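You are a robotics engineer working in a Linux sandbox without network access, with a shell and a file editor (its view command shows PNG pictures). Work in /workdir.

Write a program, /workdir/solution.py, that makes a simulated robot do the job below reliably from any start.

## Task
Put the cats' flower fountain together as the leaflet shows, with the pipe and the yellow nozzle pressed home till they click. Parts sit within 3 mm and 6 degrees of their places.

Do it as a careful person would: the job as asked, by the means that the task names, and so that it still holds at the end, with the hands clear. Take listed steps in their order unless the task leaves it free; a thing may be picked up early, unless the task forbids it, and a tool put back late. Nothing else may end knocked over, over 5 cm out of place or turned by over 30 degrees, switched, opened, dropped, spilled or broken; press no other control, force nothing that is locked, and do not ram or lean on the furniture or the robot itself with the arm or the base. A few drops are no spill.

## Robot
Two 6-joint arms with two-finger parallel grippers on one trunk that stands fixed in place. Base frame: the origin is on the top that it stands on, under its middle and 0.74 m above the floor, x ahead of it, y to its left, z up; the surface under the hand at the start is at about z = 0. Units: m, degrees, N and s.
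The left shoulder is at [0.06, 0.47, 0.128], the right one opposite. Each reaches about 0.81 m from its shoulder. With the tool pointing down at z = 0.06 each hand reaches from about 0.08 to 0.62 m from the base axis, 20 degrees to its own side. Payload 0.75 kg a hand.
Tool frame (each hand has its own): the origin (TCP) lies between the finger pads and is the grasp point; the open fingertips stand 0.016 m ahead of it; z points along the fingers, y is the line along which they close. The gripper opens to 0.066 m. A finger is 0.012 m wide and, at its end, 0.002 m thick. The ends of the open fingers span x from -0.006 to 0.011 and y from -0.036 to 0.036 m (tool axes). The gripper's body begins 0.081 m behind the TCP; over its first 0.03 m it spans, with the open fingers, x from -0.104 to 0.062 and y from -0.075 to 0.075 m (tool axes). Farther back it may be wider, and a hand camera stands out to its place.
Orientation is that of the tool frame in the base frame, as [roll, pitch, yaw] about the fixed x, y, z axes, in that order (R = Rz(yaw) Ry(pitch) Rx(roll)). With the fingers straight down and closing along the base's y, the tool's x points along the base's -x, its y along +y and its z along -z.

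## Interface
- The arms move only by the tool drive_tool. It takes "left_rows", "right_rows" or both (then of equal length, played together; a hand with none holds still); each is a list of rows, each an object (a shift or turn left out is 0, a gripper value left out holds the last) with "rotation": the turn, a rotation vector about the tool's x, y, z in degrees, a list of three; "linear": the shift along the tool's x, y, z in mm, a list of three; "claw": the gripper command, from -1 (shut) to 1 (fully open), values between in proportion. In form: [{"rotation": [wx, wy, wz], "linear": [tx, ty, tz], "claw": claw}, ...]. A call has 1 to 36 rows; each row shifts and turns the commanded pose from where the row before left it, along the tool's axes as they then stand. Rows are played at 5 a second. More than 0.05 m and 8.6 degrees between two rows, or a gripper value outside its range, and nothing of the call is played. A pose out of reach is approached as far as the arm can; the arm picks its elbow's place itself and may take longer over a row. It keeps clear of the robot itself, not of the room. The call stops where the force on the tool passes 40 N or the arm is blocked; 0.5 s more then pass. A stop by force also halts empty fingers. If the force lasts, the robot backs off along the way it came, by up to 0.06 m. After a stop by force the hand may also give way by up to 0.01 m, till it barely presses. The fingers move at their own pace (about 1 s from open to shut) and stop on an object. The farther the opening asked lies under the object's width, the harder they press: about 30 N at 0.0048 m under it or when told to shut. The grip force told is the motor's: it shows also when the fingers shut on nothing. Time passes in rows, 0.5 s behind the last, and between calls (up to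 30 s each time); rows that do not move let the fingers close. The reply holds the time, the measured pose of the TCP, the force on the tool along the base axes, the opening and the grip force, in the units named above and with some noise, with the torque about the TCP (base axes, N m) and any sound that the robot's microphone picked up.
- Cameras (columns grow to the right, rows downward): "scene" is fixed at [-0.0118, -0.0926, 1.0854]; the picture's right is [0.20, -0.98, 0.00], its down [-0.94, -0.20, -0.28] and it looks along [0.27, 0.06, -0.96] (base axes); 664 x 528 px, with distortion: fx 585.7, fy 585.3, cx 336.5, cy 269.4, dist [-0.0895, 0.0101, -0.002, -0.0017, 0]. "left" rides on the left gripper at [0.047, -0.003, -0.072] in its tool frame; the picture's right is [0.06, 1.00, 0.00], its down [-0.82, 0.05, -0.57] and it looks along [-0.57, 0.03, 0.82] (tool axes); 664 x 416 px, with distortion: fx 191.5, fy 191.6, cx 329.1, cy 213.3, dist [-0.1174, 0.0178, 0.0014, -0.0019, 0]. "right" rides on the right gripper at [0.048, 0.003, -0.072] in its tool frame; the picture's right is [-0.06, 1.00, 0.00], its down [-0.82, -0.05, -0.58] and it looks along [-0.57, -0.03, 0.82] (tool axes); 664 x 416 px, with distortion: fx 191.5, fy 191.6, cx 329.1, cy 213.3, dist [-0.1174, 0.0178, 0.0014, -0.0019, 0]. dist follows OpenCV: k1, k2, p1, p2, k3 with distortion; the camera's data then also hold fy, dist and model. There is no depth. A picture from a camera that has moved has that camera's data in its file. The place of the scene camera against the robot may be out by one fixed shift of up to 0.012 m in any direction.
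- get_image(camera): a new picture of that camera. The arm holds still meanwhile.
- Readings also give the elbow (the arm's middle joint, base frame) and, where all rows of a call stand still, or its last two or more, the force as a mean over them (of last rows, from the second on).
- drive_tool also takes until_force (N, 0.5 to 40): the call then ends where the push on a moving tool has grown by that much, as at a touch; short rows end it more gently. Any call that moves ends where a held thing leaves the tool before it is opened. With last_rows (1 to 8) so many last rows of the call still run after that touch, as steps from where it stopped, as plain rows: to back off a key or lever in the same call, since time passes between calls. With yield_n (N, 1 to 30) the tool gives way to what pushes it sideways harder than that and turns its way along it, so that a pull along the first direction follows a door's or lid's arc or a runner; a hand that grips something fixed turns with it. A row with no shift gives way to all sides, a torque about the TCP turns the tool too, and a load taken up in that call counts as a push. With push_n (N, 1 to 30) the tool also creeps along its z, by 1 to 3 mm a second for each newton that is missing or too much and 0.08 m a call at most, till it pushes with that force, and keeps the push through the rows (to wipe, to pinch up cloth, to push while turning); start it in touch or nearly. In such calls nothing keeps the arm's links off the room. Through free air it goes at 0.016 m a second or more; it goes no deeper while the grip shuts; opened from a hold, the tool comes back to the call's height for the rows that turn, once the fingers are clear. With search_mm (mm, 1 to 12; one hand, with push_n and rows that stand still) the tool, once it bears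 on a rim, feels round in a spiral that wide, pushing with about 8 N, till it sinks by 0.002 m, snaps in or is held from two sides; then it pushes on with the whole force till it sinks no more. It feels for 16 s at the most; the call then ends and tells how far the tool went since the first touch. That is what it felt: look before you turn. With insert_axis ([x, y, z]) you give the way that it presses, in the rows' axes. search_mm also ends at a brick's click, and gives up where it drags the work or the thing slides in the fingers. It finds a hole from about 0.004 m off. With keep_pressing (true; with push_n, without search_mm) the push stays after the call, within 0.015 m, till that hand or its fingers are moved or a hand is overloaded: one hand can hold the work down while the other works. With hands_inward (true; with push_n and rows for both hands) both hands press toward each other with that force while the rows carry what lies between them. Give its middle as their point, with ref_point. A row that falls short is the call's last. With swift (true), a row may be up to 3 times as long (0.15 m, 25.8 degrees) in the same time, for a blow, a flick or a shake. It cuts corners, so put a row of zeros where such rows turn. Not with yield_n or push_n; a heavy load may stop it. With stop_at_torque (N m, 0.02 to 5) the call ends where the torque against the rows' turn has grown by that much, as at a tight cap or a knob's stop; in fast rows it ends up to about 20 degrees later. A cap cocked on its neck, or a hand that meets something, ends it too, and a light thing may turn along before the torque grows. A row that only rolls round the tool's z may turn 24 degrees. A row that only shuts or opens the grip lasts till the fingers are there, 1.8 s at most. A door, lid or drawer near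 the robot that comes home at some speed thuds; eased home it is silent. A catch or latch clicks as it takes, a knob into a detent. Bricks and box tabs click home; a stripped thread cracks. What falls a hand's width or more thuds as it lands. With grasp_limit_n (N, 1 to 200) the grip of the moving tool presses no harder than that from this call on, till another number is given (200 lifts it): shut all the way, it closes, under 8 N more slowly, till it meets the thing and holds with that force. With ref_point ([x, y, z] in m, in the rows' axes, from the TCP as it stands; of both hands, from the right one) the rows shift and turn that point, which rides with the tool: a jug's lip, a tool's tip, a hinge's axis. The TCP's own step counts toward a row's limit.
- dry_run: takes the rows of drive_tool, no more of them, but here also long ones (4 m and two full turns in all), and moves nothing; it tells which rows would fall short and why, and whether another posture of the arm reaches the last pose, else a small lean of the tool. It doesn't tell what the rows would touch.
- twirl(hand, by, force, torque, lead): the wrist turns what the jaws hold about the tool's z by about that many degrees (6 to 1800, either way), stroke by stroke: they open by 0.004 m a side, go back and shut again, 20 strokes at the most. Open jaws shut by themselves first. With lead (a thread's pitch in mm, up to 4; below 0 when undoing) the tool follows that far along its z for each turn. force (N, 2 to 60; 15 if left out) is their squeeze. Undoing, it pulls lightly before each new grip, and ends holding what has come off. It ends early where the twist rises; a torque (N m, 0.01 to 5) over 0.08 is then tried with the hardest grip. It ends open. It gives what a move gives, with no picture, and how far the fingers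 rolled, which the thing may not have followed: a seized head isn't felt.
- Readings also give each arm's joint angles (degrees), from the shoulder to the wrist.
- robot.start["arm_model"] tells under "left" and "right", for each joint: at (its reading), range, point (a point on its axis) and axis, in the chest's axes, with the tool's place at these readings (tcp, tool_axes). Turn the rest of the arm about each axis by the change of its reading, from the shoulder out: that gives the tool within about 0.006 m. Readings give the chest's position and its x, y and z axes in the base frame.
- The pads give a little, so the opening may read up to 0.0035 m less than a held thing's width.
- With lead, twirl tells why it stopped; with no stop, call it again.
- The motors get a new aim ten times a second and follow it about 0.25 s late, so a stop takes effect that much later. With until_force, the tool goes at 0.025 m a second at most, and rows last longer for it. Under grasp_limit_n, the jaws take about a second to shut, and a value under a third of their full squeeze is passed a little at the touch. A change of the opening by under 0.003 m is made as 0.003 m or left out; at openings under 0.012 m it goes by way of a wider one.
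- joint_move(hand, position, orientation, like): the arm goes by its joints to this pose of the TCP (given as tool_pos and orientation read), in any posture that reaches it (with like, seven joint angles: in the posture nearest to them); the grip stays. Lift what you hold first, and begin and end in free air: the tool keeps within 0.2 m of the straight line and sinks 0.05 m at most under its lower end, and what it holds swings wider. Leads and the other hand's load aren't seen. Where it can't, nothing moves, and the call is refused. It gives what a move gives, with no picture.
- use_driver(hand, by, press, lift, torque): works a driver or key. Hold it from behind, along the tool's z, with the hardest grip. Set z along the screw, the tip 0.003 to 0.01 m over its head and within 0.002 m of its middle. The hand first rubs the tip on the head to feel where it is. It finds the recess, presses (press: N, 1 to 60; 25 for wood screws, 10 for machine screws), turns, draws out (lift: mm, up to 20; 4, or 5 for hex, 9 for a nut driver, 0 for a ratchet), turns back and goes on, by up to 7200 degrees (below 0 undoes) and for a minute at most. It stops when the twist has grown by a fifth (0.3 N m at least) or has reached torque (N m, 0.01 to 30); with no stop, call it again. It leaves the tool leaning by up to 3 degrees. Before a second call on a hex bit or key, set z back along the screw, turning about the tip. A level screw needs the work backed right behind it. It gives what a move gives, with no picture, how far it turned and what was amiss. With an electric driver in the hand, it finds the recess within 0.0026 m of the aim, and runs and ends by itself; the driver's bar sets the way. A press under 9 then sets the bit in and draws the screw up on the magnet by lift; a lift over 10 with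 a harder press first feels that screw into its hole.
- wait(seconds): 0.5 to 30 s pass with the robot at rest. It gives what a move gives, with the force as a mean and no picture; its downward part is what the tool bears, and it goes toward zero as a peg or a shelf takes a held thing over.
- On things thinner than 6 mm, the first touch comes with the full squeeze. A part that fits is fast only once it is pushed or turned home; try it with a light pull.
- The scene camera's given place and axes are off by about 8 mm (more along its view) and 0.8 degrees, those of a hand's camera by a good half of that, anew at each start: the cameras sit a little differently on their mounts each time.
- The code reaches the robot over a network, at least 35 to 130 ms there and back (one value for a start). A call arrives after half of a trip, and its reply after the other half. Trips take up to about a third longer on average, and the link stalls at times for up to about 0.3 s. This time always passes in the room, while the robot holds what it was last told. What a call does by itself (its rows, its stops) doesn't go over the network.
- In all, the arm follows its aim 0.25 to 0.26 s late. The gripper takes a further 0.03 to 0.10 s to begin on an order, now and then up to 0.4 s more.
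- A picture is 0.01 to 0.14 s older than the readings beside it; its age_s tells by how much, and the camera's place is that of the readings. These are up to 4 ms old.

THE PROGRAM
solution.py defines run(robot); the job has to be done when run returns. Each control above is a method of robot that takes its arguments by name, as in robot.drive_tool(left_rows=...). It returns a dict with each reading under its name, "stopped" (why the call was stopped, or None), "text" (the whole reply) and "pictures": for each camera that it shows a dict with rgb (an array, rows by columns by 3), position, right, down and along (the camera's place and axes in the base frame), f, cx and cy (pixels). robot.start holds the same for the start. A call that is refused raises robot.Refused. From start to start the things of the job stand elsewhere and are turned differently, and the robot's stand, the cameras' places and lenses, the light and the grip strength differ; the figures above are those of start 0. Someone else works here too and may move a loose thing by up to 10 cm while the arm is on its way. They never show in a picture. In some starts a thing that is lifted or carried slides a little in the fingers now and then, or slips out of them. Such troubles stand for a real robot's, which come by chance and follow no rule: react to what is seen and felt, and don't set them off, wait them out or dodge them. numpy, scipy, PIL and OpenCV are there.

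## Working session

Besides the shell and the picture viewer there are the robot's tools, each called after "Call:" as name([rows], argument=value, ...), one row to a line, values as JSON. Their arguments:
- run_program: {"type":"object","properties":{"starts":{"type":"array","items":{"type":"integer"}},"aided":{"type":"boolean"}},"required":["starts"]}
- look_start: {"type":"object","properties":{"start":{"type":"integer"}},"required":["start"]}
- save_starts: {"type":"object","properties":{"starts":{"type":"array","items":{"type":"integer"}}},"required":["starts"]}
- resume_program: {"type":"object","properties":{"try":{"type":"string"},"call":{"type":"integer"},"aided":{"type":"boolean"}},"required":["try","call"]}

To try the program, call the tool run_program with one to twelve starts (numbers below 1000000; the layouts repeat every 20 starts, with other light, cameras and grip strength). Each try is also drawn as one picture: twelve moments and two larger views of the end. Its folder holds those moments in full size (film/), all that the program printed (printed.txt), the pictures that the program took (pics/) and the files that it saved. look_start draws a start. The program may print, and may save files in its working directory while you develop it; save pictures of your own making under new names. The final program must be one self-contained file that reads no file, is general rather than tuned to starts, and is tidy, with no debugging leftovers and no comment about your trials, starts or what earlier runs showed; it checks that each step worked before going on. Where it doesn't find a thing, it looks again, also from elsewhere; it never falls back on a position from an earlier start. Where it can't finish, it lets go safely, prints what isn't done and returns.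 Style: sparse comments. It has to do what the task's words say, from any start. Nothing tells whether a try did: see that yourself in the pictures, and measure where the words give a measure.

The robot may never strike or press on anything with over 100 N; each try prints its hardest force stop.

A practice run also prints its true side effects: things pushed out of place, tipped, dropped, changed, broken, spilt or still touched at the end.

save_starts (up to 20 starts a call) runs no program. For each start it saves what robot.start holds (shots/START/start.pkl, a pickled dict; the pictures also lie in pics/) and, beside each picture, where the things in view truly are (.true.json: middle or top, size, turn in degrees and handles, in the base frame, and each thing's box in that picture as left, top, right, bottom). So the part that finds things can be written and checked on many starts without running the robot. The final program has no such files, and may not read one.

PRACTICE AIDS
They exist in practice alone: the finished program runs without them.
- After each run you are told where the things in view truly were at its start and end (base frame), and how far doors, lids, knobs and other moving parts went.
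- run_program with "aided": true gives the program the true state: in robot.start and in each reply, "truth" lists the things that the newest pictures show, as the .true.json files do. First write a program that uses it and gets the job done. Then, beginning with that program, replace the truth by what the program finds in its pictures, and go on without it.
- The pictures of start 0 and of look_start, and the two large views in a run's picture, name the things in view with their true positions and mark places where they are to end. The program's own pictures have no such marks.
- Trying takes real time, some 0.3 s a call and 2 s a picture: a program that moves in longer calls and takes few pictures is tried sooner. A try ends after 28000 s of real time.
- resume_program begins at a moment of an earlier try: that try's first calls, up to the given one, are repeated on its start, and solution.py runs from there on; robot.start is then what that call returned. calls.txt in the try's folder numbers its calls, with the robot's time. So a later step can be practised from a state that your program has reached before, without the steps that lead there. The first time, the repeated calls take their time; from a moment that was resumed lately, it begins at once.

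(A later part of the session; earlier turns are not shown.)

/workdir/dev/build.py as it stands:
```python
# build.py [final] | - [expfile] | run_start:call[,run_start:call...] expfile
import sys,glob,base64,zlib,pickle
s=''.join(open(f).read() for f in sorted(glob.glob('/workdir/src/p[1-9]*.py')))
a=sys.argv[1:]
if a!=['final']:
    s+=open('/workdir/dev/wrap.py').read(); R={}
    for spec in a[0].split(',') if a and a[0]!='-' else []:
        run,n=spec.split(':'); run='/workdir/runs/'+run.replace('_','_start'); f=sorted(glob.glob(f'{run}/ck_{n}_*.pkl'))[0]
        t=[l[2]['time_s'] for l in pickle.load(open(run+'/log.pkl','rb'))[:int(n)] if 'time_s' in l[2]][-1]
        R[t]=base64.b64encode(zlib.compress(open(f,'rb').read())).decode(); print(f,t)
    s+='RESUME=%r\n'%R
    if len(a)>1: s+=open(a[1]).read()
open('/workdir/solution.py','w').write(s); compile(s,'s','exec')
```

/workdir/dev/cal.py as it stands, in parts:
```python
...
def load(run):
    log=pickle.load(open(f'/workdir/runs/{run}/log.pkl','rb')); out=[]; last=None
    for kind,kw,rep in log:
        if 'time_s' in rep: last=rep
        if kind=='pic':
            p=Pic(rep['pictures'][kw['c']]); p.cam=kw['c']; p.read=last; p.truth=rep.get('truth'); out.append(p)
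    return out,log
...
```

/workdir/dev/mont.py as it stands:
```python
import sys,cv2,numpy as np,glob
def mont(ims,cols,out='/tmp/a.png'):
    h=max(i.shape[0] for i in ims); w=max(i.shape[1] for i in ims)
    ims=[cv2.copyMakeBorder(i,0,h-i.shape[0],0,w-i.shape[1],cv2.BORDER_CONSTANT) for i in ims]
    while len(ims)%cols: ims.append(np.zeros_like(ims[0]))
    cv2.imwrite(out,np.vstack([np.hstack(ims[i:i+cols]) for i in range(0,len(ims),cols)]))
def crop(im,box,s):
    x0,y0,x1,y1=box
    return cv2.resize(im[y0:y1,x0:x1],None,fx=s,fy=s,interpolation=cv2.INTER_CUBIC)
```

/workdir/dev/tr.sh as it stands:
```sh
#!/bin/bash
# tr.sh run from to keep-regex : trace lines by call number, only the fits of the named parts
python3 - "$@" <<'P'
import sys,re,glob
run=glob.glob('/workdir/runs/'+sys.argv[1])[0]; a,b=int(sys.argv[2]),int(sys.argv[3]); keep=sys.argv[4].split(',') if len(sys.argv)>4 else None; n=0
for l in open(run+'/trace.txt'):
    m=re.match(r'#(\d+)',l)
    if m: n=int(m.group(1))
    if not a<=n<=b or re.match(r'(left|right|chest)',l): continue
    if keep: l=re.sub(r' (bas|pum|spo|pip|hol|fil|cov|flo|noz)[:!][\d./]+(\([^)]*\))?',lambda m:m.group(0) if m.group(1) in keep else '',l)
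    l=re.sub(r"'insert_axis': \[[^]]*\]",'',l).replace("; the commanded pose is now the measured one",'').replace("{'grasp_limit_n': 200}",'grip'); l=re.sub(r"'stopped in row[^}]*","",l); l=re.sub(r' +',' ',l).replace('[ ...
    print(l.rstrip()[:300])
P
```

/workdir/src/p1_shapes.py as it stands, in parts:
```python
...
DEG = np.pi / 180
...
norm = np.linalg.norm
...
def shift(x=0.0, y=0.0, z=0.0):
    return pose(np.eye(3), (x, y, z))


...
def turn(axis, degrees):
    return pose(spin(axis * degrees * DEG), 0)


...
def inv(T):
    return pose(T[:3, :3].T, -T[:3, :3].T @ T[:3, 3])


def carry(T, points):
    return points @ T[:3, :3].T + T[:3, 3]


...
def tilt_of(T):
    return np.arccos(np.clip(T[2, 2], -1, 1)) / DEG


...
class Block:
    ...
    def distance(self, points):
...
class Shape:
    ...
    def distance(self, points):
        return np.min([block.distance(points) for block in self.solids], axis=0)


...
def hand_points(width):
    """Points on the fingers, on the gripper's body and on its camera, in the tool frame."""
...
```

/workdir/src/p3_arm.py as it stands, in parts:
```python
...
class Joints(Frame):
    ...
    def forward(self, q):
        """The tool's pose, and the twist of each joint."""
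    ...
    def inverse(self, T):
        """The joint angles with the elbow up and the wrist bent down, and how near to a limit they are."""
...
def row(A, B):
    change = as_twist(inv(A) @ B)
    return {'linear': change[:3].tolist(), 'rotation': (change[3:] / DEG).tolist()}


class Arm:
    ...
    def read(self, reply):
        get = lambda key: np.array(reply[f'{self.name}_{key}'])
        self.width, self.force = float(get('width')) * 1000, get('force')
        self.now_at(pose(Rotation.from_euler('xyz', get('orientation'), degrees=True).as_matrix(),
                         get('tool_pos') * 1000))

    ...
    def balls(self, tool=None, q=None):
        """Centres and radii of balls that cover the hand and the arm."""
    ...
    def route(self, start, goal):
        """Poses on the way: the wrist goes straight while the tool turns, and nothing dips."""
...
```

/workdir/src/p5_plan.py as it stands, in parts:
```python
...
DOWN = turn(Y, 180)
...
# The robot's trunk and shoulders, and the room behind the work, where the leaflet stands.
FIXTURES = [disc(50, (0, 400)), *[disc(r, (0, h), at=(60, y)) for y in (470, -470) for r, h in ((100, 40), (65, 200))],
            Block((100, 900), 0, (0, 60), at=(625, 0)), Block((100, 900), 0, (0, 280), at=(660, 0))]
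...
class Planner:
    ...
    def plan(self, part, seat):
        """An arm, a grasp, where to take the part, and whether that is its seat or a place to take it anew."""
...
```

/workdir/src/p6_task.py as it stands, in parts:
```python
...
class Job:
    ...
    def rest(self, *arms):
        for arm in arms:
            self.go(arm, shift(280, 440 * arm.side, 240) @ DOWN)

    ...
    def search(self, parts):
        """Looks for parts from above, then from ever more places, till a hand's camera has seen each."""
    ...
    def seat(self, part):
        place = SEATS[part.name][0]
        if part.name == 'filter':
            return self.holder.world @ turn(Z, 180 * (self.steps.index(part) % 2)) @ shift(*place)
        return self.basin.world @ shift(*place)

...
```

```bash
cd /workdir; grep -l "not where it was" runs/*/trace.txt | tr '\n' ' '; echo; for r in $(grep -l "not where it was" runs/01[3-8]*/trace.txt); do echo $r $(grep -E "TROUBLE in fetch.*not where" $r | head -3 | cut -c20-) ; grep -A6 -m1 -E "TROUBLE in fetch.*not where" $r | grep -o "TRUE.*" | head -1;  grep -B3 -m1 -E "TROUBLE in fetch.*not where" $r | grep -oE "[a-z]{3}![^ ]*\([^)]*\)"; done
```

```text
runs/011_start111/trace.txt runs/013_start103/trace.txt runs/013_start104/trace.txt runs/013_start113/trace.txt runs/013_start117/trace.txt runs/017_start133/trace.txt runs/018_start120/trace.txt runs/018_start123/trace.txt runs/018_start124/trace.txt runs/018_start127/trace.txt 
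runs/013_start103/trace.txt the sponge is not where it was
spo!0.01/84/0.0(-2.9 -70.8 -0.0 y0.5 t0/0)
pip!0.44/68/0.9(-1.3 -1.6 0.4 y0.0 t0/0)
runs/013_start104/trace.txt the pump is not where it was
pum!0.00/140/0.0(36.7 -86.7 -3.7 y-3.7 t0/0)
runs/013_start113/trace.txt
runs/013_start117/trace.txt the pipe is not where it was the pipe is not where it was the pipe is not where it was
pip!0.01/104/0.0(36.3 31.5 -32.1 y0.0 t0/0)
runs/017_start133/trace.txt the filter is not where it was
TRUE ([0.271, -0.389, 0.017], 0)
fil!0.07/133/0.4(4.7 76.4 0.1 y0.3 t0/0)
runs/018_start120/trace.txt the holder is not where it was
TRUE ([0.395, -0.347, 0.019], 0)
hol!0.26/147/2.3(-4.3 -34.4 -0.1 y-0.5 t0/0)
runs/018_start123/trace.txt the holder is not where it was the nozzle is not where it was
TRUE ([0.408, -0.337, 0.019], 0)
hol!0.06/153/2.0(0.2 -41.3 -0.7 y0.8 t0/0)
runs/018_start124/trace.txt the flower is not where it was
TRUE ([0.242, 0.075, 0.021], 163)
flo!0.02/61/0.5(27.8 29.0 -7.2 y-1.5 t0/163)
runs/018_start127/trace.txt the pump is not where it was
TRUE ([0.2, 0.456, 0.026], 0)
pum!0.07/138/0.6(32.2 -14.2 -1.0 y-1.0 t0/0)
```

```bash
cd /workdir; cat dev/t11.py dev/snap.py dev/t10.py; ls runs; ls runs/013_start100/ck_* | head -5
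```

```text
from t10 import *
rng=np.random.default_rng(int(sys.argv[3]) if len(sys.argv)>3 else 0)
run=sys.argv[1]
for name in sys.argv[2].split(','):
    for f in sorted(glob.glob(f'/workdir/runs/{run}/ck_*_advance.pkl'),key=lambda f:int(f.split('_')[-2])):
        job,(part,),n=loads(f)
        if part.name==name: break
    patch(job); a,b=part.middle,job.basin.middle
    for k in range(5):
        while True:
            xy=a+(b-a)*rng.uniform(0,1)+rng.normal(0,25,3); rest=part.shape.rests[1+rng.integers(len(part.shape.rests)-1)]
            T=shift(xy[0],xy[1],0)@turn(Z,rng.uniform(0,360))@rest
            if any(abs(carry(inv(t.world),T[:3,3])[:2]).max()<145 for t in job.trays): T=shift(z=5)@T
            if abs(carry(inv(job.basin.world),T[:3,3])[:2]/(100,80)).max()<1: T=shift(z=6 if name!='nozzle' and name!='flower' else 89.5)@T
            if job.planner.clearance(carry(T,part.shape.hull)+3*Z,part)>0.5: break
        part.T=T; out='%s %s u%s:'%(name,T[:3,3].round(),T[2,:3].round(1)); t=time.time()
        for i in range(4):
            try: r=job.planner.plan(part,job.seat(part))
            except Trouble as e: out+=' NONE'; break
            out+=' | '+show(r).replace('.00','').replace('0 ',' ') if 0 else ' | %s(%d,%d,%d,%d)>%s'%(r[0].name[0],r[1].height,r[1].yaw,r[1].lean,r[1].depth,'SEAT' if r[3] else '%.0f,%.0f t%.0f'%(*r[2][:2,3],tilt_of(r[2])))
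            if r[3]: break
            part.T=r[2]
        print(out.replace('.00',''),'%.0fs'%(time.time()-t),flush=True)
from lib import *
import zlib,io,os
class Mock:
    def get_image(s,camera): return s.rep
def loads(f,robot=None):
    class U(pickle.Unpickler):
        def persistent_load(s,i): return robot if i[0]=='robot' else globals()[i[1]] if i[0]=='cls' else SHAPES[i[1]]
    b=open(f,'rb').read()
    return U(io.BytesIO(b if 'ck_' in f else zlib.decompress(b))).load()
LOG={}; PICS={}
def get(run,n,kind='t'):
    run=run if run[0]=='/' else '/workdir/runs/'+run
    if run not in LOG:
        LOG[run]=pickle.load(open(run+'/log.pkl','rb'))
        fs=sorted((f for f in glob.glob(run+'/pics/*.png') if '/000_' not in f),key=lambda f:int(os.path.basename(f).split('_')[0]))
        PICS[run]=dict(zip([i+1 for i,l in enumerate(LOG[run]) if l[0]=='get_image'],fs))
    r=Mock(); e,cam,extra=loads(f'{run}/{kind}{n:04d}.pkl',r); log=LOG[run]
    k,kw,rep=log[n-1] if not isinstance(log,dict) else log[n]
    shot=dict(rep['pictures'][cam.name]); shot['rgb']=cv2.imread(PICS[run][n])[...,::-1]
    r.rep={'pictures':{cam.name:shot}}; e.truth=rep.get('truth',[])
    return e,cam,extra
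def numbers(run,kind='t'): return sorted(int(f[-8:-4]) for f in glob.glob(f'/workdir/runs/{run}/{kind}[0-9]*.pkl'))
def labels(sh):
    lab={}
    for bi,bl in enumerate(sh.blocks):
        ks=bl.kinds
        for k in ks:
            bl.kinds=k
            for r_ in bl.edges(sh.pitch): lab[r_[:13].round(2).tobytes()]='%d%s'%(bi,k)
        bl.kinds=ks
    return lab
# offline planner test from checkpoints: normal plans and fallen parts
from snap import *
import sys
class P: pass
def patch(job):
    for p in job.parts: p.__dict__.setdefault('shunned',[]); p.__dict__.setdefault('dropped',False); p.__dict__.setdefault('origin',None); p.__dict__.setdefault('grasp',None)
def show(r): return '%s g(%d,%d,%d,%d) %s u%s %s'%(r[0].name,r[1].height,r[1].yaw,r[1].lean,r[1].depth,r[2][:3,3].round(),r[2][2,:3].round(1),r[3])
if __name__=='__main__':
  for run in sys.argv[1:]:
    for f in sorted(glob.glob(f'/workdir/runs/{run}/ck_*_advance.pkl'),key=lambda f:int(f.split('_')[-2])):
        job,(part,),n=loads(f); patch(job); t=time.time()
        try: r=show(job.planner.plan(part,job.seat(part)))
        except Trouble as e: r=e
        print(run[-3:],n,part.name,r,'%.1fs'%(time.time()-t))
011_start100
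011_start101
011_start106
011_start107
011_start110
011_start111
012_start100
013_start102
013_start103
013_start104
013_start105
013_start108
013_start109
013_start112
013_start113
013_start114
013_start115
013_start116
013_start117
014_start117
015_start113
017_start119
017_start133
018_start120
018_start121
018_start122
018_start123
018_start124
018_start125
018_start126
018_start127
019_start0ls: cannot access 'runs/013_start100/ck_*': No such file or directory
```

```bash
cd /workdir; cat dev/lib.py | head -30; ls shots | tr '\n' ' '; ls shots/0 shots/0/pics; cat > dev/world.py <<'P'
# a Job with all parts at their true places, for offline planner tests
from lib import *
import json,sys,time
NAMES={'fountain basin':'basin','fountain pump':'pump','intake sponge':'sponge','filter holder':'holder','carbon filter':'filter','fountain cover':'cover','fountain flower':'flower','riser pipe':'pipe','yellow nozzle':'nozzle','flower fountain tray':'tray'}
def truth(n):
    th=[]
    for f in glob.glob(f'/workdir/shots/{n}/pics/*.true.json'):
        t=json.load(open(f)); t=t if isinstance(t,list) else t['things']
        th+=[x for x in t if not any(x['name']==y['name'] and x['centre']==y['centre'] for y in th)]
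    return th
def world(n,step=0):
    class R: start=pickle.load(open(f'/workdir/shots/{n}/start.pkl','rb'))
    job=Job(R); th=truth(n)
    for p in job.parts[:-1]:
        c=sorted([t for t in th if NAMES.get(t['name'])==p.name],key=lambda t:-t['centre'][1])
        if not c: return None
        t=c[0]; th.remove(t)
        p.T=shift(t['centre'][0]*1000,t['centre'][1]*1000,0 if p.name in('basin','tray') else 5)@turn(Z,t['yaw']); p.known=True
    job.cup.T,job.cup.known=job.pipe.T,True
    for p in job.steps[:step]: p.T=job.seat(p); p.state='seated'; job.done.append(p)
    return job
def brief(r): return '%s(%d,%d,%d,%d)>%s'%(r[0].name[0],r[1].height,r[1].yaw,r[1].lean,r[1].depth,'SEAT' if r[3] else '%.0f,%.0f t%.0f'%(*r[2][:2,3],tilt_of(r[2])))
def plans(job,part):
    out=''; keep=part.T
    for i in range(4):
        try: r=job.planner.plan(part,job.seat(part))
        except Trouble as e: out+=' NONE'; break
        out+=' | '+brief(r)
        if r[3]: break
        part.T=r[2]
    part.T=keep
    return out
P
cat > dev/t16.py <<'P'
# parts moved by someone
from world import *
rng=np.random.default_rng(int(sys.argv[2]) if len(sys.argv)>2 else 0); bad=tot=0
for step in map(int,sys.argv[1].split(',')):
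  for n in range(20):
    job=world(n,step)
    if job is None: print(n,'incomplete'); continue
    part=job.steps[step]; T0=part.T; tray=min(job.trays,key=lambda t:norm(t.middle-part.middle))
    for k in range(2):
        for _ in range(300):
            a=rng.uniform(0,360); part.T=shift(*turn(Z,a)[:3,0]*rng.uniform(30,100))@T0
            hull=carry(part.world,part.shape.hull)
            if abs(carry(inv(tray.world),hull)[:,:2]).max()<136 and min(o.shape.distance(carry(inv(o.world),hull+3*Z)).min() for o in job.parts if o is not part and o is not tray)>4 and min(part.shape.distance(carry(inv(part.world)@o.world,o.shape.hull)).min() for o in job.parts if o is not part and o is not tray)>4: break
        else: continue
        r=plans(job,part); tot+=1
        if 'NONE' in r: bad+=1; print(n,part.name,part.T[:2,3].round(),'in tray',carry(inv(tray.world),part.middle)[:2].round(),r,flush=True)
  print(step,bad,'of',tot,flush=True)
P
python3 - <<'P'
import re
p='/workdir/src/p5_plan.py'; s=open(p).read()
s=s.replace("for r, h in ((100, 40), (65, 200))]","for r, h in ((105, 90), (60, 200))]").replace("at=(60, y))","at=(68, y))")
open(p,'w').write(s)
P
cd dev; export OMP_NUM_THREADS=1; (time python3 t16.py 0,2,3,4) > /tmp/o1 2>&1 & (time python3 t16.py 1,6,7,8) > /tmp/o2 2>&1; wait; cat /tmp/o1 /tmp/o2
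```

```text
import glob,pickle,json,sys,time
for f in sorted(glob.glob('/workdir/src/p[1-9]*.py')): exec(compile(open(f).read(),f,'exec'))
from mont import *
np.set_printoptions(precision=2,suppress=True,linewidth=220,floatmode='fixed',sign=' ')
NAMES={'fountain basin':'basin','fountain pump':'pump','intake sponge':'sponge','filter holder':'holder','carbon filter':'filter','fountain cover':'cover','fountain flower':'flower','riser pipe':'pipe','yellow nozzle':'nozzle','flower fountain tray':'tray'}
def truth_list(things): return [(NAMES[t['name']],shift(t['centre'][0]*1000,t['centre'][1]*1000,t['foot_top_z'][0]*1000)@turn(Z,t['yaw'])) for t in things if t['name'] in NAMES]
def truth_of(i):
    tr={}
    for c in ('scene','left','right'):
        for t in json.load(open(f'/workdir/shots/{i}/pics/000_{c}.true.json'))['things']: tr[t['name'],tuple(t['centre'])]=t
    return truth_list(tr.values())
def miss(part,tl):
    c=[T for n,T in tl if n==part.name]
    if not c: return None
    W=part.world; T=min(c,key=lambda T:norm(T[:3,3]-W[:3,3]))
    return np.r_[W[:3,3]-T[:3,3],wrap(yaw_of(W)-yaw_of(T),part.shape.period) if part.shape.period else 0]
def overlay(pic,fits,scale=2,box=None):
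    im=cv2.resize(pic.rgb[...,::-1].clip(0,255).astype(np.uint8),None,fx=scale,fy=scale,interpolation=cv2.INTER_CUBIC)
    for f in fits:
        if f is None or not f.count: continue
        for u,m in zip(pic.project(carry(f.pose,f.edges[:,:3])),f.met): cv2.circle(im,tuple((((u+.5)*scale-.5)*16).astype(int)),14,(255,0,255) if m>.3 else (0,0,255),-1,cv2.LINE_AA,4)
    return im if box is None else im[box[1]*scale:box[3]*scale,box[0]*scale:box[2]*scale]
0 1 10 11 12 13 14 15 16 17 18 19 2 3 4 5 6 7 8 9 shots/0:
pics
start.pkl

shots/0/pics:
000_left.json
000_left.png
000_left.true.json
000_right.json
000_right.png
000_right.true.json
000_scene.json
000_scene.png
000_scene.true.json
7 pump [ 199.00  461.00] in tray [-114.00 -112.00]  NONE
0 1 of 40
2 1 of 80
3 1 of 120
4 1 of 160

real	5m38.005s
user	5m36.592s
sys	0m0.229s
1 0 of 40
6 0 of 79
7 0 of 119
8 0 of 159

real	3m5.344s
user	3m4.241s
sys	0m0.160s
```

```bash
cd /workdir; export OMP_NUM_THREADS=1; dev/tr.sh 018_start124 548 577 flo | grep -v judge | head -60; dev/tr.sh 018_start125 44 111 pum | grep -v -E "judge" | cut -c1-200 | head -120
```

```text
#548 LEFT flo:0.78/86/0.6(6.6 4.8 -5.3 y0.4 t1/180)
== advance -> False
== advance flower call 548
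== fetch flower call 548
== plan flower [332.0 -104.9 107.0]/89 call 548
== plan -> [right,g(15,0,0),[332.0 -104.9 107.0]/89,True]
#549 t930.7 l 3 [203.1 -8.2 172.3] F [0.1 -2.3 -2.6] w63.9
#550 t937.7 l 32 [279.0 438.0 241.1] F [-4.7 0.3 -3.5] w63.9
#551 t942.1 r 19 [207.0 -2.2 174.4] F [-2.8 -13.4 -3.7] w40.8
#552 t944.5 r 3 grip [207.1 -1.8 174.3] F [1.6 5.1 2.0] w63.9
#553 RIGHT flo:0.87/70/0.6(6.4 4.7 -5.5 y0.4 t0/180)
#554 t947.7 r 12 [207.2 -4.9 63.6] F [-0.7 0.8 3.4] w63.9
#555 RIGHT flo:0.75/70/1.5(6.3 4.7 -5.7 y0.5 t0/180)
#556 t949.7 r 5 [205.7 -5.2 31.5] F [-1.2 -0.9 2.3] w63.9
#557 RIGHT flo:0.77/67/1.2(6.3 4.7 -6.0 y0.5 t0/180)
#558 t951.4 r 5 [206.1 -4.6 18.8] F [1.4 1.2 3.0] w63.9
#559 RIGHT flo:0.77/66/1.2(6.3 4.7 -6.0 y0.5 t0/180)
#560 RIGHT flo:0.78/66/1.0(6.3 4.7 -6.1 y0.5 t0/180)
#561 t953.2 r 3 grip [206.2 -5.2 16.9] F [1.5 5.3 6.5] w49.3
#562 t955.1 r 7 [206.1 -4.7 39.9] F [-0.5 -0.7 -4.7] w49.3
#563 RIGHT flo:0.66/54/0.8(6.5 4.2 -6.2 y0.6 t0/180)
== INJECT DROP flower
#564 t957.9 r 9 [206.1 -5.2 154.4] F [-0.2 -0.2 -5.1] w57.5
#565 t959.7 r 3 grip [206.4 -4.2 157.1] F [1.1 3.7 -2.5] w0.0
#566 t961.3 r 5 [206.4 -4.1 157.5] F [1.2 2.4 -2.6] w0.0
== TROUBLE in fetch the flower has slipped out of the fingers
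== TROUBLE in advance the flower has slipped out of the fingers
== advance flower call 566
== recover flower call 566
#567 t962.4 r 3 [206.5 -3.7 169.7] F [0.6 -0.6 -4.3] w0.0
#568 t966.8 r 19 [264.5 -440.0 241.6] F [-3.1 1.5 -4.6] w0.0
#569 SCENE
 guess scene 0.67[197 -18 41] u[0.2 0.7 0.7] 0.63[202 -14 19] u[0.1 -0.1 1.0] 0.58[194 -26 39] u[0.2 0.0 1.0] TRUE ([0.201, -0.01, 0.009], 180)
== confirm flower call 569
#570 t972.1 r 18 [195.3 -19.2 165.2] F [-3.4 -11.7 -2.8] w0.0
#571 RIGHT
 guess right 0.60[207 -7 9] u[0.0 -0.1 1.0] 0.58[206 -5 14] u[-0.3 0.1 0.9] 0.58[206 -5 15] u[-0.1 0.3 0.9] TRUE ([0.201, -0.01, 0.009], 180)
#572 t976.0 r 11 [157.0 -58.2 193.4] F [2.2 9.7 1.5] w0.0
#573 RIGHT
#574 t980.4 r 18 [217.1 -61.4 198.6] F [-4.5 -8.0 -2.7] w0.0
#575 RIGHT
#576 RIGHT flo:0.68/62/0.8(5.3 5.6 -6.7 y0.6 t6/180)
== confirm -> True
== fetch flower call 576
== plan flower [332.0 -105.2 107.0]/89 call 576
== TROUBLE in plan no hand can take the flower to its place
== TROUBLE in fetch no hand can take the flower to its place
== TROUBLE in advance no hand can take the flower to its place
== advance flower call 576
== fetch flower call 576
== plan flower [332.0 -105.2 107.0]/89 call 576
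== TROUBLE in plan no hand can take the flower to its place
== TROUBLE in fetch no hand can take the flower to its place
== TROUBLE in advance no hand can take the flower to its place
== advance flower call 576
== fetch flower call 576
== plan flower [332.0 -105.2 107.0]/89 call 576
== TROUBLE in plan no hand can take the flower to its place
== TROUBLE in fetch no hand can take the flower to its place
== TROUBLE in advance no hand can take the flower to its place
#44 t81.9 l 5 [299.3 228.4 152.9] F [-3.0 4.7 -0.3] w0.0
== TROUBLE in put the pump has slipped out of the fingers
== TROUBLE in advance the pump has slipped out of the fingers
== advance pump call 44
== recover pump call 44
#45 t85.3 l 14 [275.6 432.8 241.9] F [-0.7 -0.4 -4.4] w0.0
#46 SCENE
 guess scene 0.53[294 337 27] u[-1.0 -0.0 -0.0] 0.52[296 340 24] u[0.5 -0.8 -0.0] 0.49[295 338 25] u[-0.2 1.0 -0.0] TRUE ([0.301, 0.328, 0.025], 90)
== confirm pump call 46
#47 t91.4 l 10 [308.5 322.3 157.3] F [-4.7 3.4 -0.8] w0.0
#48 LEFT
 guess left 0.67[303 330 22] u[1.0 0.0 0.0] 0.67[302 330 22] u[-1.0 -0.1 0.0] 0.67[295 337 22] u[-1.0 0.0 -0.1] TRUE ([0.301, 0.328, 0.025], 90)
#49 t97.9 l 14 [284.5 364.9 159.9] F [5.0 -3.7 1.3] w0.0
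#50 LEFT
#51 t103.0 l 21 [255.0 324.7 153.7] F [-3.0 4.5 -2.8] w0.0
#52 LEFT
#53 LEFT pum:0.67/70/0.8(3.7 3.0 -5.1 y100.0 t90/90)
== confirm -> True
== fetch pump call 53
== plan pump [322.6 -44.2 6.0]/92 call 53
== plan -> [left,g(24,180,-60,d3),[167.8 210.2 20.0]/-150,False]
#54 t122.0 l 27 [305.4 320.2 155.2] F [-6.2 3.4 -1.7] w0.0
#55 t123.8 l 3 grip [305.8 320.1 155.5] F [-7.0 3.1 -2.1] w47.6
#56 LEFT pum:0.59/128/3.2(2.5 2.7 -0.7 y101.1 t90/90)
#57 t127.0 l 9 [301.2 321.8 81.1] F [1.6 0.9 3.7] w47.6
#58 LEFT pum:0.66/136/2.8(2.4 2.8 -1.3 y101.2 t89/90)
#59 t129.5 l 5 [301.9 321.2 47.5] F [1.0 0.1 3.7] w47.6
#60 LEFT pum:0.59/132/2.0(2.3 2.9 -1.3 y101.2 t89/90)
#61 t131.9 l 5 [300.9 320.6 36.3] F [0.5 -0.8 3.0] w47.6
#62 LEFT pum:0.54/131/1.6(2.2 3.0 -1.3 y101.2 t89/90)
#63 t134.5 l 6 [301.5 320.8 33.9] F [-2.8 1.1 2.6] w47.6
#64 LEFT pum:0.57/132/1.7(2.2 3.0 -1.3 y101.1 t89/90)
#65 t136.8 l 3 grip [301.5 321.0 33.5] F [-4.3 1.5 1.8] w33.1
#66 t138.8 l 7 [301.6 320.0 58.3] F [-0.7 1.0 -5.2] w33.1
#67 LEFT pum!0.44/105/1.0(2.1 3.1 -1.0 y41.0 t89/90)
#68 t141.8 l 8 [301.1 319.7 153.7] F [-0.3 0.4 -5.0] w33.1
== plan pump [323.6 -44.3 6.0]/92 call 68
== plan -> [left,g(24,180,-60,d3),[167.8 210.2 20.0]/-150,False]
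== set_down pump left [167.8 210.2 20.0]/-150 call 68
#69 t149.1 l 24 [135.1 199.0 146.8] F [1.0 7.6 -1.8] w33.1
#70 LEFT pum:0.67/104/0.4(3.3 1.7 -0.9 y174.6 t91/91)
#71 t152.8 l 12 [137.7 204.1 34.5] F [0.2 -2.3 2.3] w33.1
#72 t155.0 l 8 [135.3 202.1 24.0] F [-0.4 -1.8 4.5] w33.1
== release left None call 72
#73 t156.4 l 4 [135.5 202.2 24.3] F [0.6 5.8 -0.9] w33.1
#74 t158.3 l 3 grip [135.1 202.0 24.2] F [0.4 1.6 -0.9] w48.1
#75 t160.3 l 7 [134.3 199.3 54.6] F [1.0 0.3 -4.6] w48.1
#76 LEFT pum:0.62/138/1.7(4.5 1.8 -2.5 y179.9 t90/90)
#77 t163.1 l 7 [131.4 197.2 135.1] F [0.7 -0.1 -3.8] w48.1
#78 LEFT pum:0.68/128/1.0*0.56(5.2 2.7 -7.0 y-180.0 t90/90)
== advance -> False
== advance pump call 78
== fetch pump call 78
== plan pump [323.6 -44.3 6.0]/92 call 78
== plan -> [left,g(24,0,52),[180.0 -80.0 0.0]/-30,False]
#79 t173.4 l 36 [133.7 199.4 140.6] F [-0.8 -2.9 3.4] w48.1
#80 t174.2 l 1 [133.8 199.5 140.5] F [-1.0 -0.8 2.1] w48.1
#81 t175.4 l 3 grip [133.8 199.6 140.3] F [0.1 -1.6 3.6] w48.1
#82 LEFT pum:0.85/98/4.1(3.4 1.4 -3.8 y179.9 t90/90)
#83 t178.2 l 9 [133.0 202.3 61.2] F [0.4 -2.2 3.0] w48.1
#84 LEFT pum:0.86/98/2.4(3.2 1.2 -3.3 y180.0 t90/90)
#85 t180.2 l 5 [132.6 202.4 29.3] F [0.3 -1.2 2.8] w48.1
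#86 LEFT pum:0.96/85/2.8(3.2 1.2 -2.7 y180.0 t90/90)
#87 t182.0 l 5 [133.7 201.5 17.5] F [0.0 -2.2 3.3] w48.1
#88 LEFT pum:0.83/75/1.4(3.3 1.1 -2.7 y-179.9 t91/90)
#89 LEFT pum:0.86/75/1.0(3.3 1.1 -2.6 y-179.9 t91/90)
#90 t183.9 l 3 grip [134.0 201.2 17.3] F [0.6 -1.6 2.7] w33.1
#91 t185.9 l 7 [132.7 198.8 42.2] F [0.8 0.1 -6.5] w33.1
#92 LEFT pum:0.92/45/1.0(3.0 1.1 -2.2 y-56.4 t90/90)
#93 t188.5 l 8 [128.7 194.3 141.0] F [0.3 0.2 -5.3] w33.1
== plan pump [323.5 -44.3 6.0]/92 call 93
== plan -> [left,g(24,0,52),[180.0 -80.0 0.0]/-30,False]
== set_down pump left [180.0 -80.0 0.0]/-30 call 93
#94 t193.7 l 30 [30.9 32.8 154.1] F [0.4 9.1 -2.6] w33.1
#95 LEFT pum:0.71/45/0.6(4.2 -1.5 -2.0 y0.0 t44/43)
#96 t202.1 l 36 [28.7 95.3 56.5] F [0.3 -1.3 3.4] w33.1
#97 t202.9 l 1 [28.5 95.5 56.3] F [1.1 -2.2 2.7] w33.1
#98 t211.0 l 36 [94.6 213.4 182.5] F [1.6 -4.2 2.5] w33.1
#99 t218.8 l 36 [83.4 183.9 146.4] F [1.9 -5.7 1.7] w33.1
#100 t226.6 l 36 [70.3 154.2 115.8] F [1.1 -2.6 2.1] w33.1
#101 t234.3 l 36 [59.0 125.9 82.4] F [2.0 -2.1 4.1] w33.1
#102 t242.2 l 36 [48.1 97.5 49.3] F [1.5 -2.1 2.6] w33.1
#103 t243.3 l 3 [47.6 97.3 47.8] F [2.2 0.0 2.5] w33.1
== release left None call 103
#104 t246.3 l 12 [113.3 234.7 192.5] F [-0.9 0.5 -4.7] w33.1
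#105 t247.8 l 3 grip [113.4 234.6 192.9] F [-0.6 -0.7 -3.6] w48.1 HEARD thud
#106 t249.0 l 15 [158.6 210.3 230.5] F [-2.4 8.4 -3.8] w48.1
#107 LEFT pum!0.15/126/3.3(-51.2 -124.7 170.9 y56.1 t74/90)
#108 t250.6 l 6 [159.9 209.8 230.8] F [-3.5 8.6 -2.8] w48.1
#109 LEFT pum!0.14/125/2.8(-51.1 -124.7 170.9 y56.2 t74/90)
== advance -> False
== advance pump call 109
== fetch pump call 109
== plan pump [323.6 -44.3 6.0]/92 call 109
== TROUBLE in plan no hand can take the pump to its place
== TROUBLE in fetch no hand can take the pump to its place
== TROUBLE in advance no hand can take the pump to its place
== advance pump call 109
== fetch pump call 109
== plan pump [323.6 -44.3 6.0]/92 call 109
== TROUBLE in plan no hand can take the pump to its place
== TROUBLE in fetch no hand can take the pump to its place
== TROUBLE in advance no hand can take the pump to its place
== advance pump call 109
== fetch pump call 109
== plan pump [323.6 -44.3 6.0]/92 call 109
== TROUBLE in plan no hand can take the pump to its place
== TROUBLE in fetch no hand can take the pump to its place
== TROUBLE in advance no hand can take the pump to its place
== advance pump call 109
== fetch pump call 109
== plan pump [323.6 -44.3 6.0]/92 call 109
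== TROUBLE in plan no hand can take the pump to its place
== TROUBLE in fetch no hand can take the pump to its place
== TROUBLE in advance no hand can take the pump to its place
== advance pump call 109
== fetch pump call 109
== plan pump [323.6 -44.3 6.0]/92 call 109
== TROUBLE in plan no hand can take the pump to its place
== TROUBLE in fetch no hand can take the pump to its place
```

```bash
cd /workdir; export OMP_NUM_THREADS=1; dev/tr.sh 018_start126 156 170 pip | grep -v judge | head -32 | cut -c1-220; dev/tr.sh 018_start123 574 870 noz | grep -E "^==|guess|NOZ|snap|thud" | grep -v -E "align|insert|plan noz" | cut -c1-200 | head -70;  dev/tr.sh 018_start123 594 640 noz | cut -c1-150 | grep -v miss
```

```text
#156 RIGHT pip!0.51/33/0.3(11.0 0.6 1.5 y0.0 t1/1)
== INJECT DROP pipe
#157 t267.1 l 4 [270.9 303.1 167.1] F [-4.9 5.0 -2.3] w19.0 HEARD thud
#158 t268.5 l 3 grip [271.5 302.6 166.6] F [-4.4 5.1 -3.5] w0.0
#159 t270.1 l 5 [271.6 302.4 166.9] F [-3.1 4.7 -2.8] w0.0
== TROUBLE in put the pipe has slipped out of the fingers
== TROUBLE in advance the pipe has slipped out of the fingers
== advance pipe call 159
== recover pipe call 159
#160 t273.1 l 12 [269.8 441.6 238.8] F [-1.9 -0.4 -5.1] w0.0
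#161 t277.2 r 18 [269.5 -428.7 243.8] F [-4.5 0.7 -5.3] w66.0
#162 SCENE
 guess scene 0.74[231 328 25] u[0.1 1.0 -0.2] 0.72[238 333 2] u[-0.3 1.0 -0.1] 0.68[236 340 12] u[0.2 0.9 -0.4] TRUE ([0.226, 0.34, 0.011], 90)
== confirm pipe call 162
#163 t281.9 l 12 [240.5 320.4 151.8] F [-4.3 5.0 -2.4] w0.0
#164 LEFT
 guess left 0.84[236 340 13] u[0.0 1.0 -0.0] 0.71[237 341 11] u[-0.0 1.0 0.0] 0.50[240 371 54] u[-0.2 -0.0 1.0] TRUE ([0.226, 0.34, 0.011], 90)
#165 t286.7 l 14 [222.1 365.5 152.4] F [3.4 -3.2 2.3] w0.0
#166 LEFT
#167 t291.7 l 21 [189.0 328.2 148.5] F [-0.9 4.7 -4.2] w0.0
#168 LEFT
#169 LEFT pip:0.79/90/0.3(10.4 -0.4 1.1 y0.0 t92/90)
== confirm -> True
== fetch pipe call 169
== plan pipe [299.1 61.4 36.0]/-99 call 169
== TROUBLE in plan no hand can take the pipe to its place
== TROUBLE in fetch no hand can take the pipe to its place
== TROUBLE in advance no hand can take the pipe to its place
== advance pipe call 169
== fetch pipe call 169
== plan pipe [299.1 61.4 36.0]/-99 call 169
== TROUBLE in plan no hand can take the pipe to its place
== TROUBLE in fetch the nozzle has slipped out of the fingers
== TROUBLE in advance the nozzle has slipped out of the fingers
== advance nozzle call 574
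== recover nozzle call 574
 guess scene 0.62[332 160 7] u[-0.4 0.1 -0.9] 0.62[332 160 7] u[0.4 -0.1 -0.9] 0.57[335 159 13] u[-0.2 0.9 0.3] TRUE ([0.318, 0.159, 0.016], 90)
== confirm nozzle call 576
 guess left 0.74[326 159 15] u[-0.1 1.0 0.2] 0.71[326 159 14] u[0.2 1.0 0.2] 0.64[330 158 16] u[0.1 1.0 -0.2] TRUE ([0.318, 0.159, 0.016], 90)
== confirm -> True
== fetch nozzle call 583
== plan -> [left,g(12,285,60,d3),[326.9 -41.4 126.0]/-6,True]
== plan -> [left,g(12,285,60,d3),[327.0 -41.6 126.0]/69,True]
== put nozzle left call 602
== TROUBLE in put the nozzle does not go in
== TROUBLE in advance the nozzle does not go in
== advance nozzle call 674
== plan -> [left,g(12,285,60,d3),[327.1 -41.6 126.0]/69,True]
== put nozzle left call 674
== TROUBLE in put the nozzle does not go in
== TROUBLE in advance the nozzle does not go in
== advance nozzle call 753
== plan -> [left,g(12,285,60,d3),[150.0 -120.0 0.0]/30,False]
== set_down nozzle left [150.0 -120.0 0.0]/30 call 753
== release left None call 759
== advance -> False
== advance nozzle call 764
== fetch nozzle call 764
== plan -> [right,g(12,45,0),[327.0 -41.6 126.0]/-6,True]
== TROUBLE in fetch the nozzle is not where it was
== TROUBLE in advance the nozzle is not where it was
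== advance nozzle call 768
== recover nozzle call 768
 guess scene 0.71[147 -98 23] u[0.3 0.9 -0.3] 0.71[149 -99 15] u[-0.1 1.0 0.1] 0.70[151 -96 17] u[0.1 1.0 -0.1] TRUE ([0.139, -0.096, 0.011], 90)
== confirm nozzle call 771
 guess right 0.69[152 -96 13] u[0.1 1.0 -0.2] 0.69[149 -99 12] u[-0.1 1.0 0.1] 0.67[152 -96 16] u[-0.2 0.9 0.4] TRUE ([0.139, -0.096, 0.011], 90)
== confirm -> True
== fetch nozzle call 781
== plan -> [right,g(12,90,-60),[327.0 -41.6 126.0]/-6,True]
== plan -> [right,g(12,90,-60),[327.2 -41.7 126.0]/69,True]
== put nozzle right call 796
== release right basin call 816
== seated nozzle [pic,pic] call 822
== seated -> False
== advance -> False
== advance nozzle call 822
== fetch nozzle call 822
== plan -> [right,g(12,285,0),[327.2 -41.9 125.7]/-6,True]
== plan -> [right,g(12,285,0),[327.3 -42.0 125.7]/129,True]
== put nozzle right call 836
#859 t1426.9 r 4 [314.5 -38.2 143.9] F [-1.4 -3.9 15.0] w20.9 HEARD snap
== release right basin call 862
== seated nozzle [pic,pic] call 867
== seated -> True
== advance -> True
#594 t998.5 l 3 [296.3 151.8 30.1] F [1.7 0.0 -3.2] w36.1
#595 t999.7 l 3 [294.8 152.1 27.2] F [-0.8 -0.7 1.8] w36.1
#596 t1000.9 l 3 [294.0 151.8 28.1] F [3.3 -7.2 -3.6] w36.1
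#597 t1003.1 l 8 [295.1 152.6 26.1] F [-0.5 3.8 2.5] w35.6
#598 LEFT noz:0.55/46/0.7(7.7 -0.8 0.3 y0.0 t89/90)
#599 t1005.1 l 3 grip [294.7 153.5 24.3] F [-1.2 4.4 1.9] w20.9
#600 t1007.4 l 8 [296.7 152.6 51.9] F [-0.6 -0.5 -6.4] w20.9
#601 LEFT noz!0.49/20/3.1(7.5 -1.5 -0.4 y0.0 t89/90)
#602 t1010.1 l 9 [294.9 155.5 172.3] F [-0.8 -0.7 -5.4] w20.9
== plan nozzle [327.0 -41.6 126.0]/-6 call 602
== plan -> [left,g(12,285,60,d3),[327.0 -41.6 126.0]/69,True]
== put nozzle left call 602
#603 t1020.1 r 24 [344.4 -149.3 250.4] F [-6.0 -5.2 -2.8] w26.8
#604 RIGHT noz:0.57/31/1.2
#605 t1028.3 l 35 [300.5 -48.2 170.4] F [-0.5 11.0 -0.7] w20.9
#606 LEFT noz!0.57/20/2.4(11.5 -1.2 4.8 y0.0 t1/179)
#607 RIGHT noz:0.93/20/0.5(11.5 -1.2 4.8 y0.0 t1/179)
#608 t1030.6 l 3 [298.1 -49.8 167.1] F [1.2 -13.5 -0.7] w20.9
#609 LEFT noz:0.63/21/2.8(11.5 -0.8 3.9 y0.0 t3/179)
#610 RIGHT noz:0.67/21/1.4(11.7 -0.7 3.9 y0.0 t2/179)
#611 t1032.7 l 4 [298.7 -51.0 163.8] F [1.3 -1.3 -4.2] w20.9
#612 LEFT noz!0.47/21/0.9(12.2 -0.6 4.4 y0.0 t0/177)
#613 RIGHT noz:0.63/20/0.4(12.1 -0.6 3.4 y0.0 t0/177)
== align nozzle left 12.5 call 613
#614 t1035.6 l 8 [298.4 -49.5 159.6] F [-1.1 -3.5 3.5] w20.7
== insert nozzle left [left,right] 0 call 614
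#615 t1037.2 l 5 [299.2 -50.0 159.6] F [-0.7 11.8 -0.5] w20.7
#616 t1039.2 l 7 [299.6 -50.8 159.4] F [-1.5 -1.0 5.1] w20.7
#617 t1041.6 l 9 [299.7 -51.1 159.3] F [-1.4 -2.9 8.6] w20.7
#618 LEFT noz!0.52/21/1.1(11.4 -1.3 4.1 y0.0 t1/178)
#619 RIGHT noz!0.62/19/0.8(11.4 -1.2 4.1 y0.0 t1/178)
== insert -> False
#620 t1043.3 l 3 [299.8 -50.1 160.5] F [-0.2 0.5 -4.7] w20.7
#621 LEFT noz!0.51/22/1.2(11.1 -1.2 4.3 y0.0 t1/178)
#622 RIGHT noz!0.58/19/0.7(11.1 -1.2 3.3 y0.0 t1/178)
== align nozzle left 12.5 call 622
#623 t1046.1 l 8 [299.0 -49.5 159.8] F [0.0 -0.1 2.7] w20.7
#624 t1048.3 l 8 [299.6 -50.1 160.6] F [-0.1 -1.3 3.5] w20.7
#625 t1050.6 l 8 [298.6 -49.5 159.7] F [-1.0 -0.9 3.4] w20.7
== insert nozzle left [left,right] 1 call 625
#626 t1052.2 l 5 [299.2 -50.2 159.5] F [-1.8 10.9 2.2] w20.7
#627 t1054.2 l 7 [299.8 -51.2 159.5] F [-0.3 -4.2 6.7] w20.7
#628 t1057.0 l 10 [299.9 -51.6 159.4] F [-0.4 -5.9 10.3] w20.7
#629 LEFT noz!0.57/22/1.4(11.4 -0.8 4.0 y0.0 t1/178)
#630 RIGHT noz:0.69/19/0.8(11.7 -0.6 4.4 y0.0 t0/178)
== insert -> False
#631 t1058.8 l 3 [299.7 -51.2 160.0] F [-0.6 -0.4 -4.7] w20.7
#632 LEFT noz!0.62/20/1.8(11.4 -1.0 4.4 y0.0 t0/178)
#633 RIGHT noz:0.67/18/0.7(11.6 0.0 4.6 y0.0 t1/178)
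== align nozzle left 12.5 call 633
#634 t1061.7 l 8 [298.5 -51.4 159.3] F [-1.5 -2.1 3.1] w20.7
#635 t1063.9 l 8 [299.2 -51.1 158.9] F [-0.8 -4.3 4.1] w20.7
== insert nozzle left [left,right] 2 call 635
#636 t1065.5 l 5 [299.0 -50.6 158.8] F [-0.5 -2.8 4.8] w20.7
#637 t1067.5 l 7 [299.8 -51.8 158.9] F [-1.5 -2.1 7.6] w20.7
#638 LEFT noz!0.56/21/2.3(12.2 -0.6 4.8 y0.0 t1/179)
#639 RIGHT noz:0.64/20/0.9(12.1 -0.8 4.9 y0.0 t1/179)
== insert -> False
#640 t1069.3 l 3 [299.6 -52.4 160.6] F [-0.1 0.7 -5.5] w20.7
```

```bash
cd /workdir; cat > dev/x_dry.py <<'P'
def _run(r):
    job=Job(r); arm=job.arms[0]; job.rest(*job.arms); rng=np.random.default_rng(1); out=[]
    cur=arm.joints.forward(arm.aim)[0]; n=0
    while n<500:
        x,y,z=rng.uniform(40,160),rng.uniform(-220,150),rng.choice([20,20,140])
        bearing=np.arctan2(y-470,x-60)/DEG
        T=shift(x,y,z)@turn(Z,bearing+rng.uniform(-100,100))@turn(Y,-rng.uniform(-20,60))@DOWN
        path=[shift(x=d)@T for d in range(200,-1,-10)]
        if min(arm.joints.inverse(P)[1] for P in path[::4])<3: continue
        way=arm.route(cur,path[0]); way=[way[len(way)//4],way[len(way)//2],way[3*len(way)//4]]
        poses=[cur]+way+path
        rep=r.r.dry_run(left_rows=[row(a,b) for a,b in zip(poses,poses[1:])]); n+=1
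        out.append((T,rep['text']))
    pickle.dump(out,open('dry.pkl','wb'))
P
python3 dev/build.py - dev/x_dry.py
```

```text
(no output)
```

Call:
run_program(starts=[0], aided=true)

```text
start 0: the program ran to its end; ended at 46 s after 502 calls; force stops 0; side effects: none; picture: runs/020_start0/film.png
truly, at the start (base frame, m): fountain basin middle [0.378, -0.045, 0.043], turned 136.0 degrees; fountain pump middle [0.248, 0.338, 0.026], turned -88.0 degrees; intake sponge middle [0.25, 0.271, 0.02], turned -88.0 degrees; filter holder middle [0.392, -0.378, 0.019], turned -96.0 degrees; carbon filter middle [0.268, -0.295, 0.017], turned -6.0 degrees; carbon filter middle [0.253, -0.43, 0.017], turned -6.0 degrees; fountain cover middle [0.383, 0.279, 0.019], turned -88.0 degrees; fountain flower middle [0.26, 0.144, 0.014], turned -88.0 degrees; riser pipe middle [0.252, 0.211, 0.054], turned -88.0 degrees; yellow nozzle middle [0.36, 0.138, 0.014], turned -88.0 degrees; flower fountain tray middle [0.336, 0.249, 0.013], turned -88.0 degrees; flower fountain leaflet middle [0.623, -0.028, 0.133], turned -90.0 degrees; green shorts middle [0.364, 0.562, 0.036], its own corners (two of the hem, then the upper outer ends) [[0.404, 0.61, 0.005], [0.294, 0.591, 0.005], [0.277, 0.613, 0.03], [0.407, 0.653, 0.009]], the middle of its top edge [0.279, 0.57, 0.049], 19% lying open; clothes basket middle [0.355, 0.56, 0.043], turned -90.0 degrees; flower fountain tray middle [0.348, -0.373, 0.008], turned -96.0 degrees
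truly, at the end (base frame, m): fountain basin middle [0.378, -0.045, 0.043], turned 136.0 degrees; fountain pump middle [0.248, 0.338, 0.026], turned -88.0 degrees; intake sponge middle [0.25, 0.271, 0.02], turned -88.0 degrees; filter holder middle [0.392, -0.378, 0.019], turned -96.0 degrees; carbon filter middle [0.268, -0.295, 0.017], turned -6.0 degrees; carbon filter middle [0.253, -0.43, 0.017], turned -6.0 degrees; fountain cover middle [0.383, 0.279, 0.019], turned -88.0 degrees; fountain flower middle [0.26, 0.144, 0.014], turned -88.0 degrees; riser pipe middle [0.252, 0.211, 0.054], turned -88.0 degrees; yellow nozzle middle [0.36, 0.138, 0.014], turned -88.0 degrees; flower fountain tray middle [0.348, -0.373, 0.008], turned -96.0 degrees; green shorts middle [0.364, 0.562, 0.036], its own corners (two of the hem, then the upper outer ends) [[0.404, 0.61, 0.005], [0.294, 0.591, 0.005], [0.277, 0.613, 0.03], [0.407, 0.653, 0.009]], the middle of its top edge [0.279, 0.57, 0.049], 19% lying open; clothes basket middle [0.355, 0.56, 0.043], turned -90.0 degrees; flower fountain tray middle [0.336, 0.249, 0.013], turned -88.0 degrees
calls 2 t 6.6 cpu 4
```

```bash
cd /workdir; cat > dev/t17.py <<'P'
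from world import *
import re
from collections import Counter
from scipy.optimize import least_squares
out=pickle.load(open('/workdir/runs/020_start0/dry.pkl','rb')); arm=world(0).arms[0]; C=Counter(); data=[]
for T,t in out:
    m=re.search(r'rows? ([\d, ]+)\(row (\d+): ([^;]*); short by ([\d.]+) m',t)
    if not m: C['ok']+=1; data.append((T,None)); continue
    C[m.group(3)[:40]]+=1
    rows=[int(x) for x in re.findall(r'\d+',m.group(1))]
    if 'body' not in m.group(3) or 24 not in rows: continue
    k=24
    while k-1 in rows: k-=1
    if k>4: data.append((T,200-(k-4)*10+(float(m.group(4))*1000 if int(m.group(2))==k else 5)))
print(C)
np.set_printoptions(precision=0)
Ps=[shift(x=d or 0)@T for T,d in data]; hit=np.array([d is not None for T,d in data])
B=[arm.balls(P,arm.joints.inverse(P)[0]) for P in Ps]; c=np.array([b[0] for b in B]); r=B[0][1]
nh=len(hand_points(66))
for P,h,cc in list(zip(Ps,hit,c))[:150]:
    if h:
        d=norm(cc[:,:2],axis=1); print(P[:3,3],'fingers',cc[d[:144].argmin()],'body',cc[144+d[144:nh].argmin()],'link',cc[nh+d[nh:].argmin()])
P
cd dev; python3 t17.py | head -50
```

```text
Counter({'ok': 388, "the arm would meet the robot's body": 112})
[ 93.  17.  20.] fingers [ 24.  37.  97.] body [  6.  -1. 121.] link [ 109.   58.  137.]
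[ 69. -37.  20.] fingers [38. -6. 89.] body [ -3. -16.  80.] link [  59.    2.  235.]
[ 87. -55.  20.] fingers [33. -5. 87.] body [ 22. -17. 101.] link [105. -20. 139.]
[ 109.   34.   20.] fingers [ 24.   6.  76.] body [ 16.  -6. 115.] link [  86.   13.  227.]
[ 61. -77.  20.] fingers [ 40.   3.  82.] body [ 29.  -3. 122.] link [  23.   17.  240.]
[ 160.   20.   20.] fingers [ 102.   39.   78.] body [ 27.  11.  98.] link [ 107.    6.  212.]
[ 101.   11.   20.] fingers [ 30.  12.  95.] body [ 27.  -2. 133.] link [101.  -8. 226.]
[  90. -142.  140.] fingers [ 64. -69. 166.] body [ 23. -40. 153.] link [-10.   7. 280.]
[ 145.   44.   20.] fingers [ 82.   6.  56.] body [ 30.  11.  51.] link [  14.   34.  171.]
[ 71. -83.  20.] fingers [ 23. -28.  95.] body [ 23. -21. 143.] link [116. -21. 119.]
[ 118.   37.   20.] fingers [ 43. -22.  58.] body [20. -9. 91.] link [   9.   56.  159.]
[ 95. -63.  20.] fingers [ 32. -18.  83.] body [30. -9. 88.] link [108.  -6. 131.]
[ 98.   2.  20.] fingers [ 29.  16.  97.] body [ 22.  -1. 115.] link [ 108.   57.  132.]
[ 123. -136.   20.] fingers [ 90. -73.  61.] body [ 43. -51.  60.] link [  31.   11.  212.]
[102.  -2.  20.] fingers [ 30.   1.  94.] body [ 27.  -3. 102.] link [102. -10. 229.]
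[ 68. -31. 140.] fingers [ -1. -15. 181.] body [ -4.  -1. 164.] link [  11.   18.  241.]
[ 163.   35.   20.] fingers [ 93.   1.  46.] body [ 43.  10.  35.] link [  12.   34.  152.]
[ 92. -49.  20.] fingers [ 22. -13.  87.] body [ 18. -10. 128.] link [  90.   11.  236.]
[ 79. -14.  20.] fingers [ 36. -24.  89.] body [   6.    8.  116.] link [ 71.  -8. 219.]
[ 89.  97.  20.] fingers [ 41.  89.  88.] body [  11.   18.  125.] link [  82.   88.  219.]
[ 132. -195.   20.] fingers [ 116. -118.   40.] body [ 70. -91.  24.] link [  40.   11.  177.]
```

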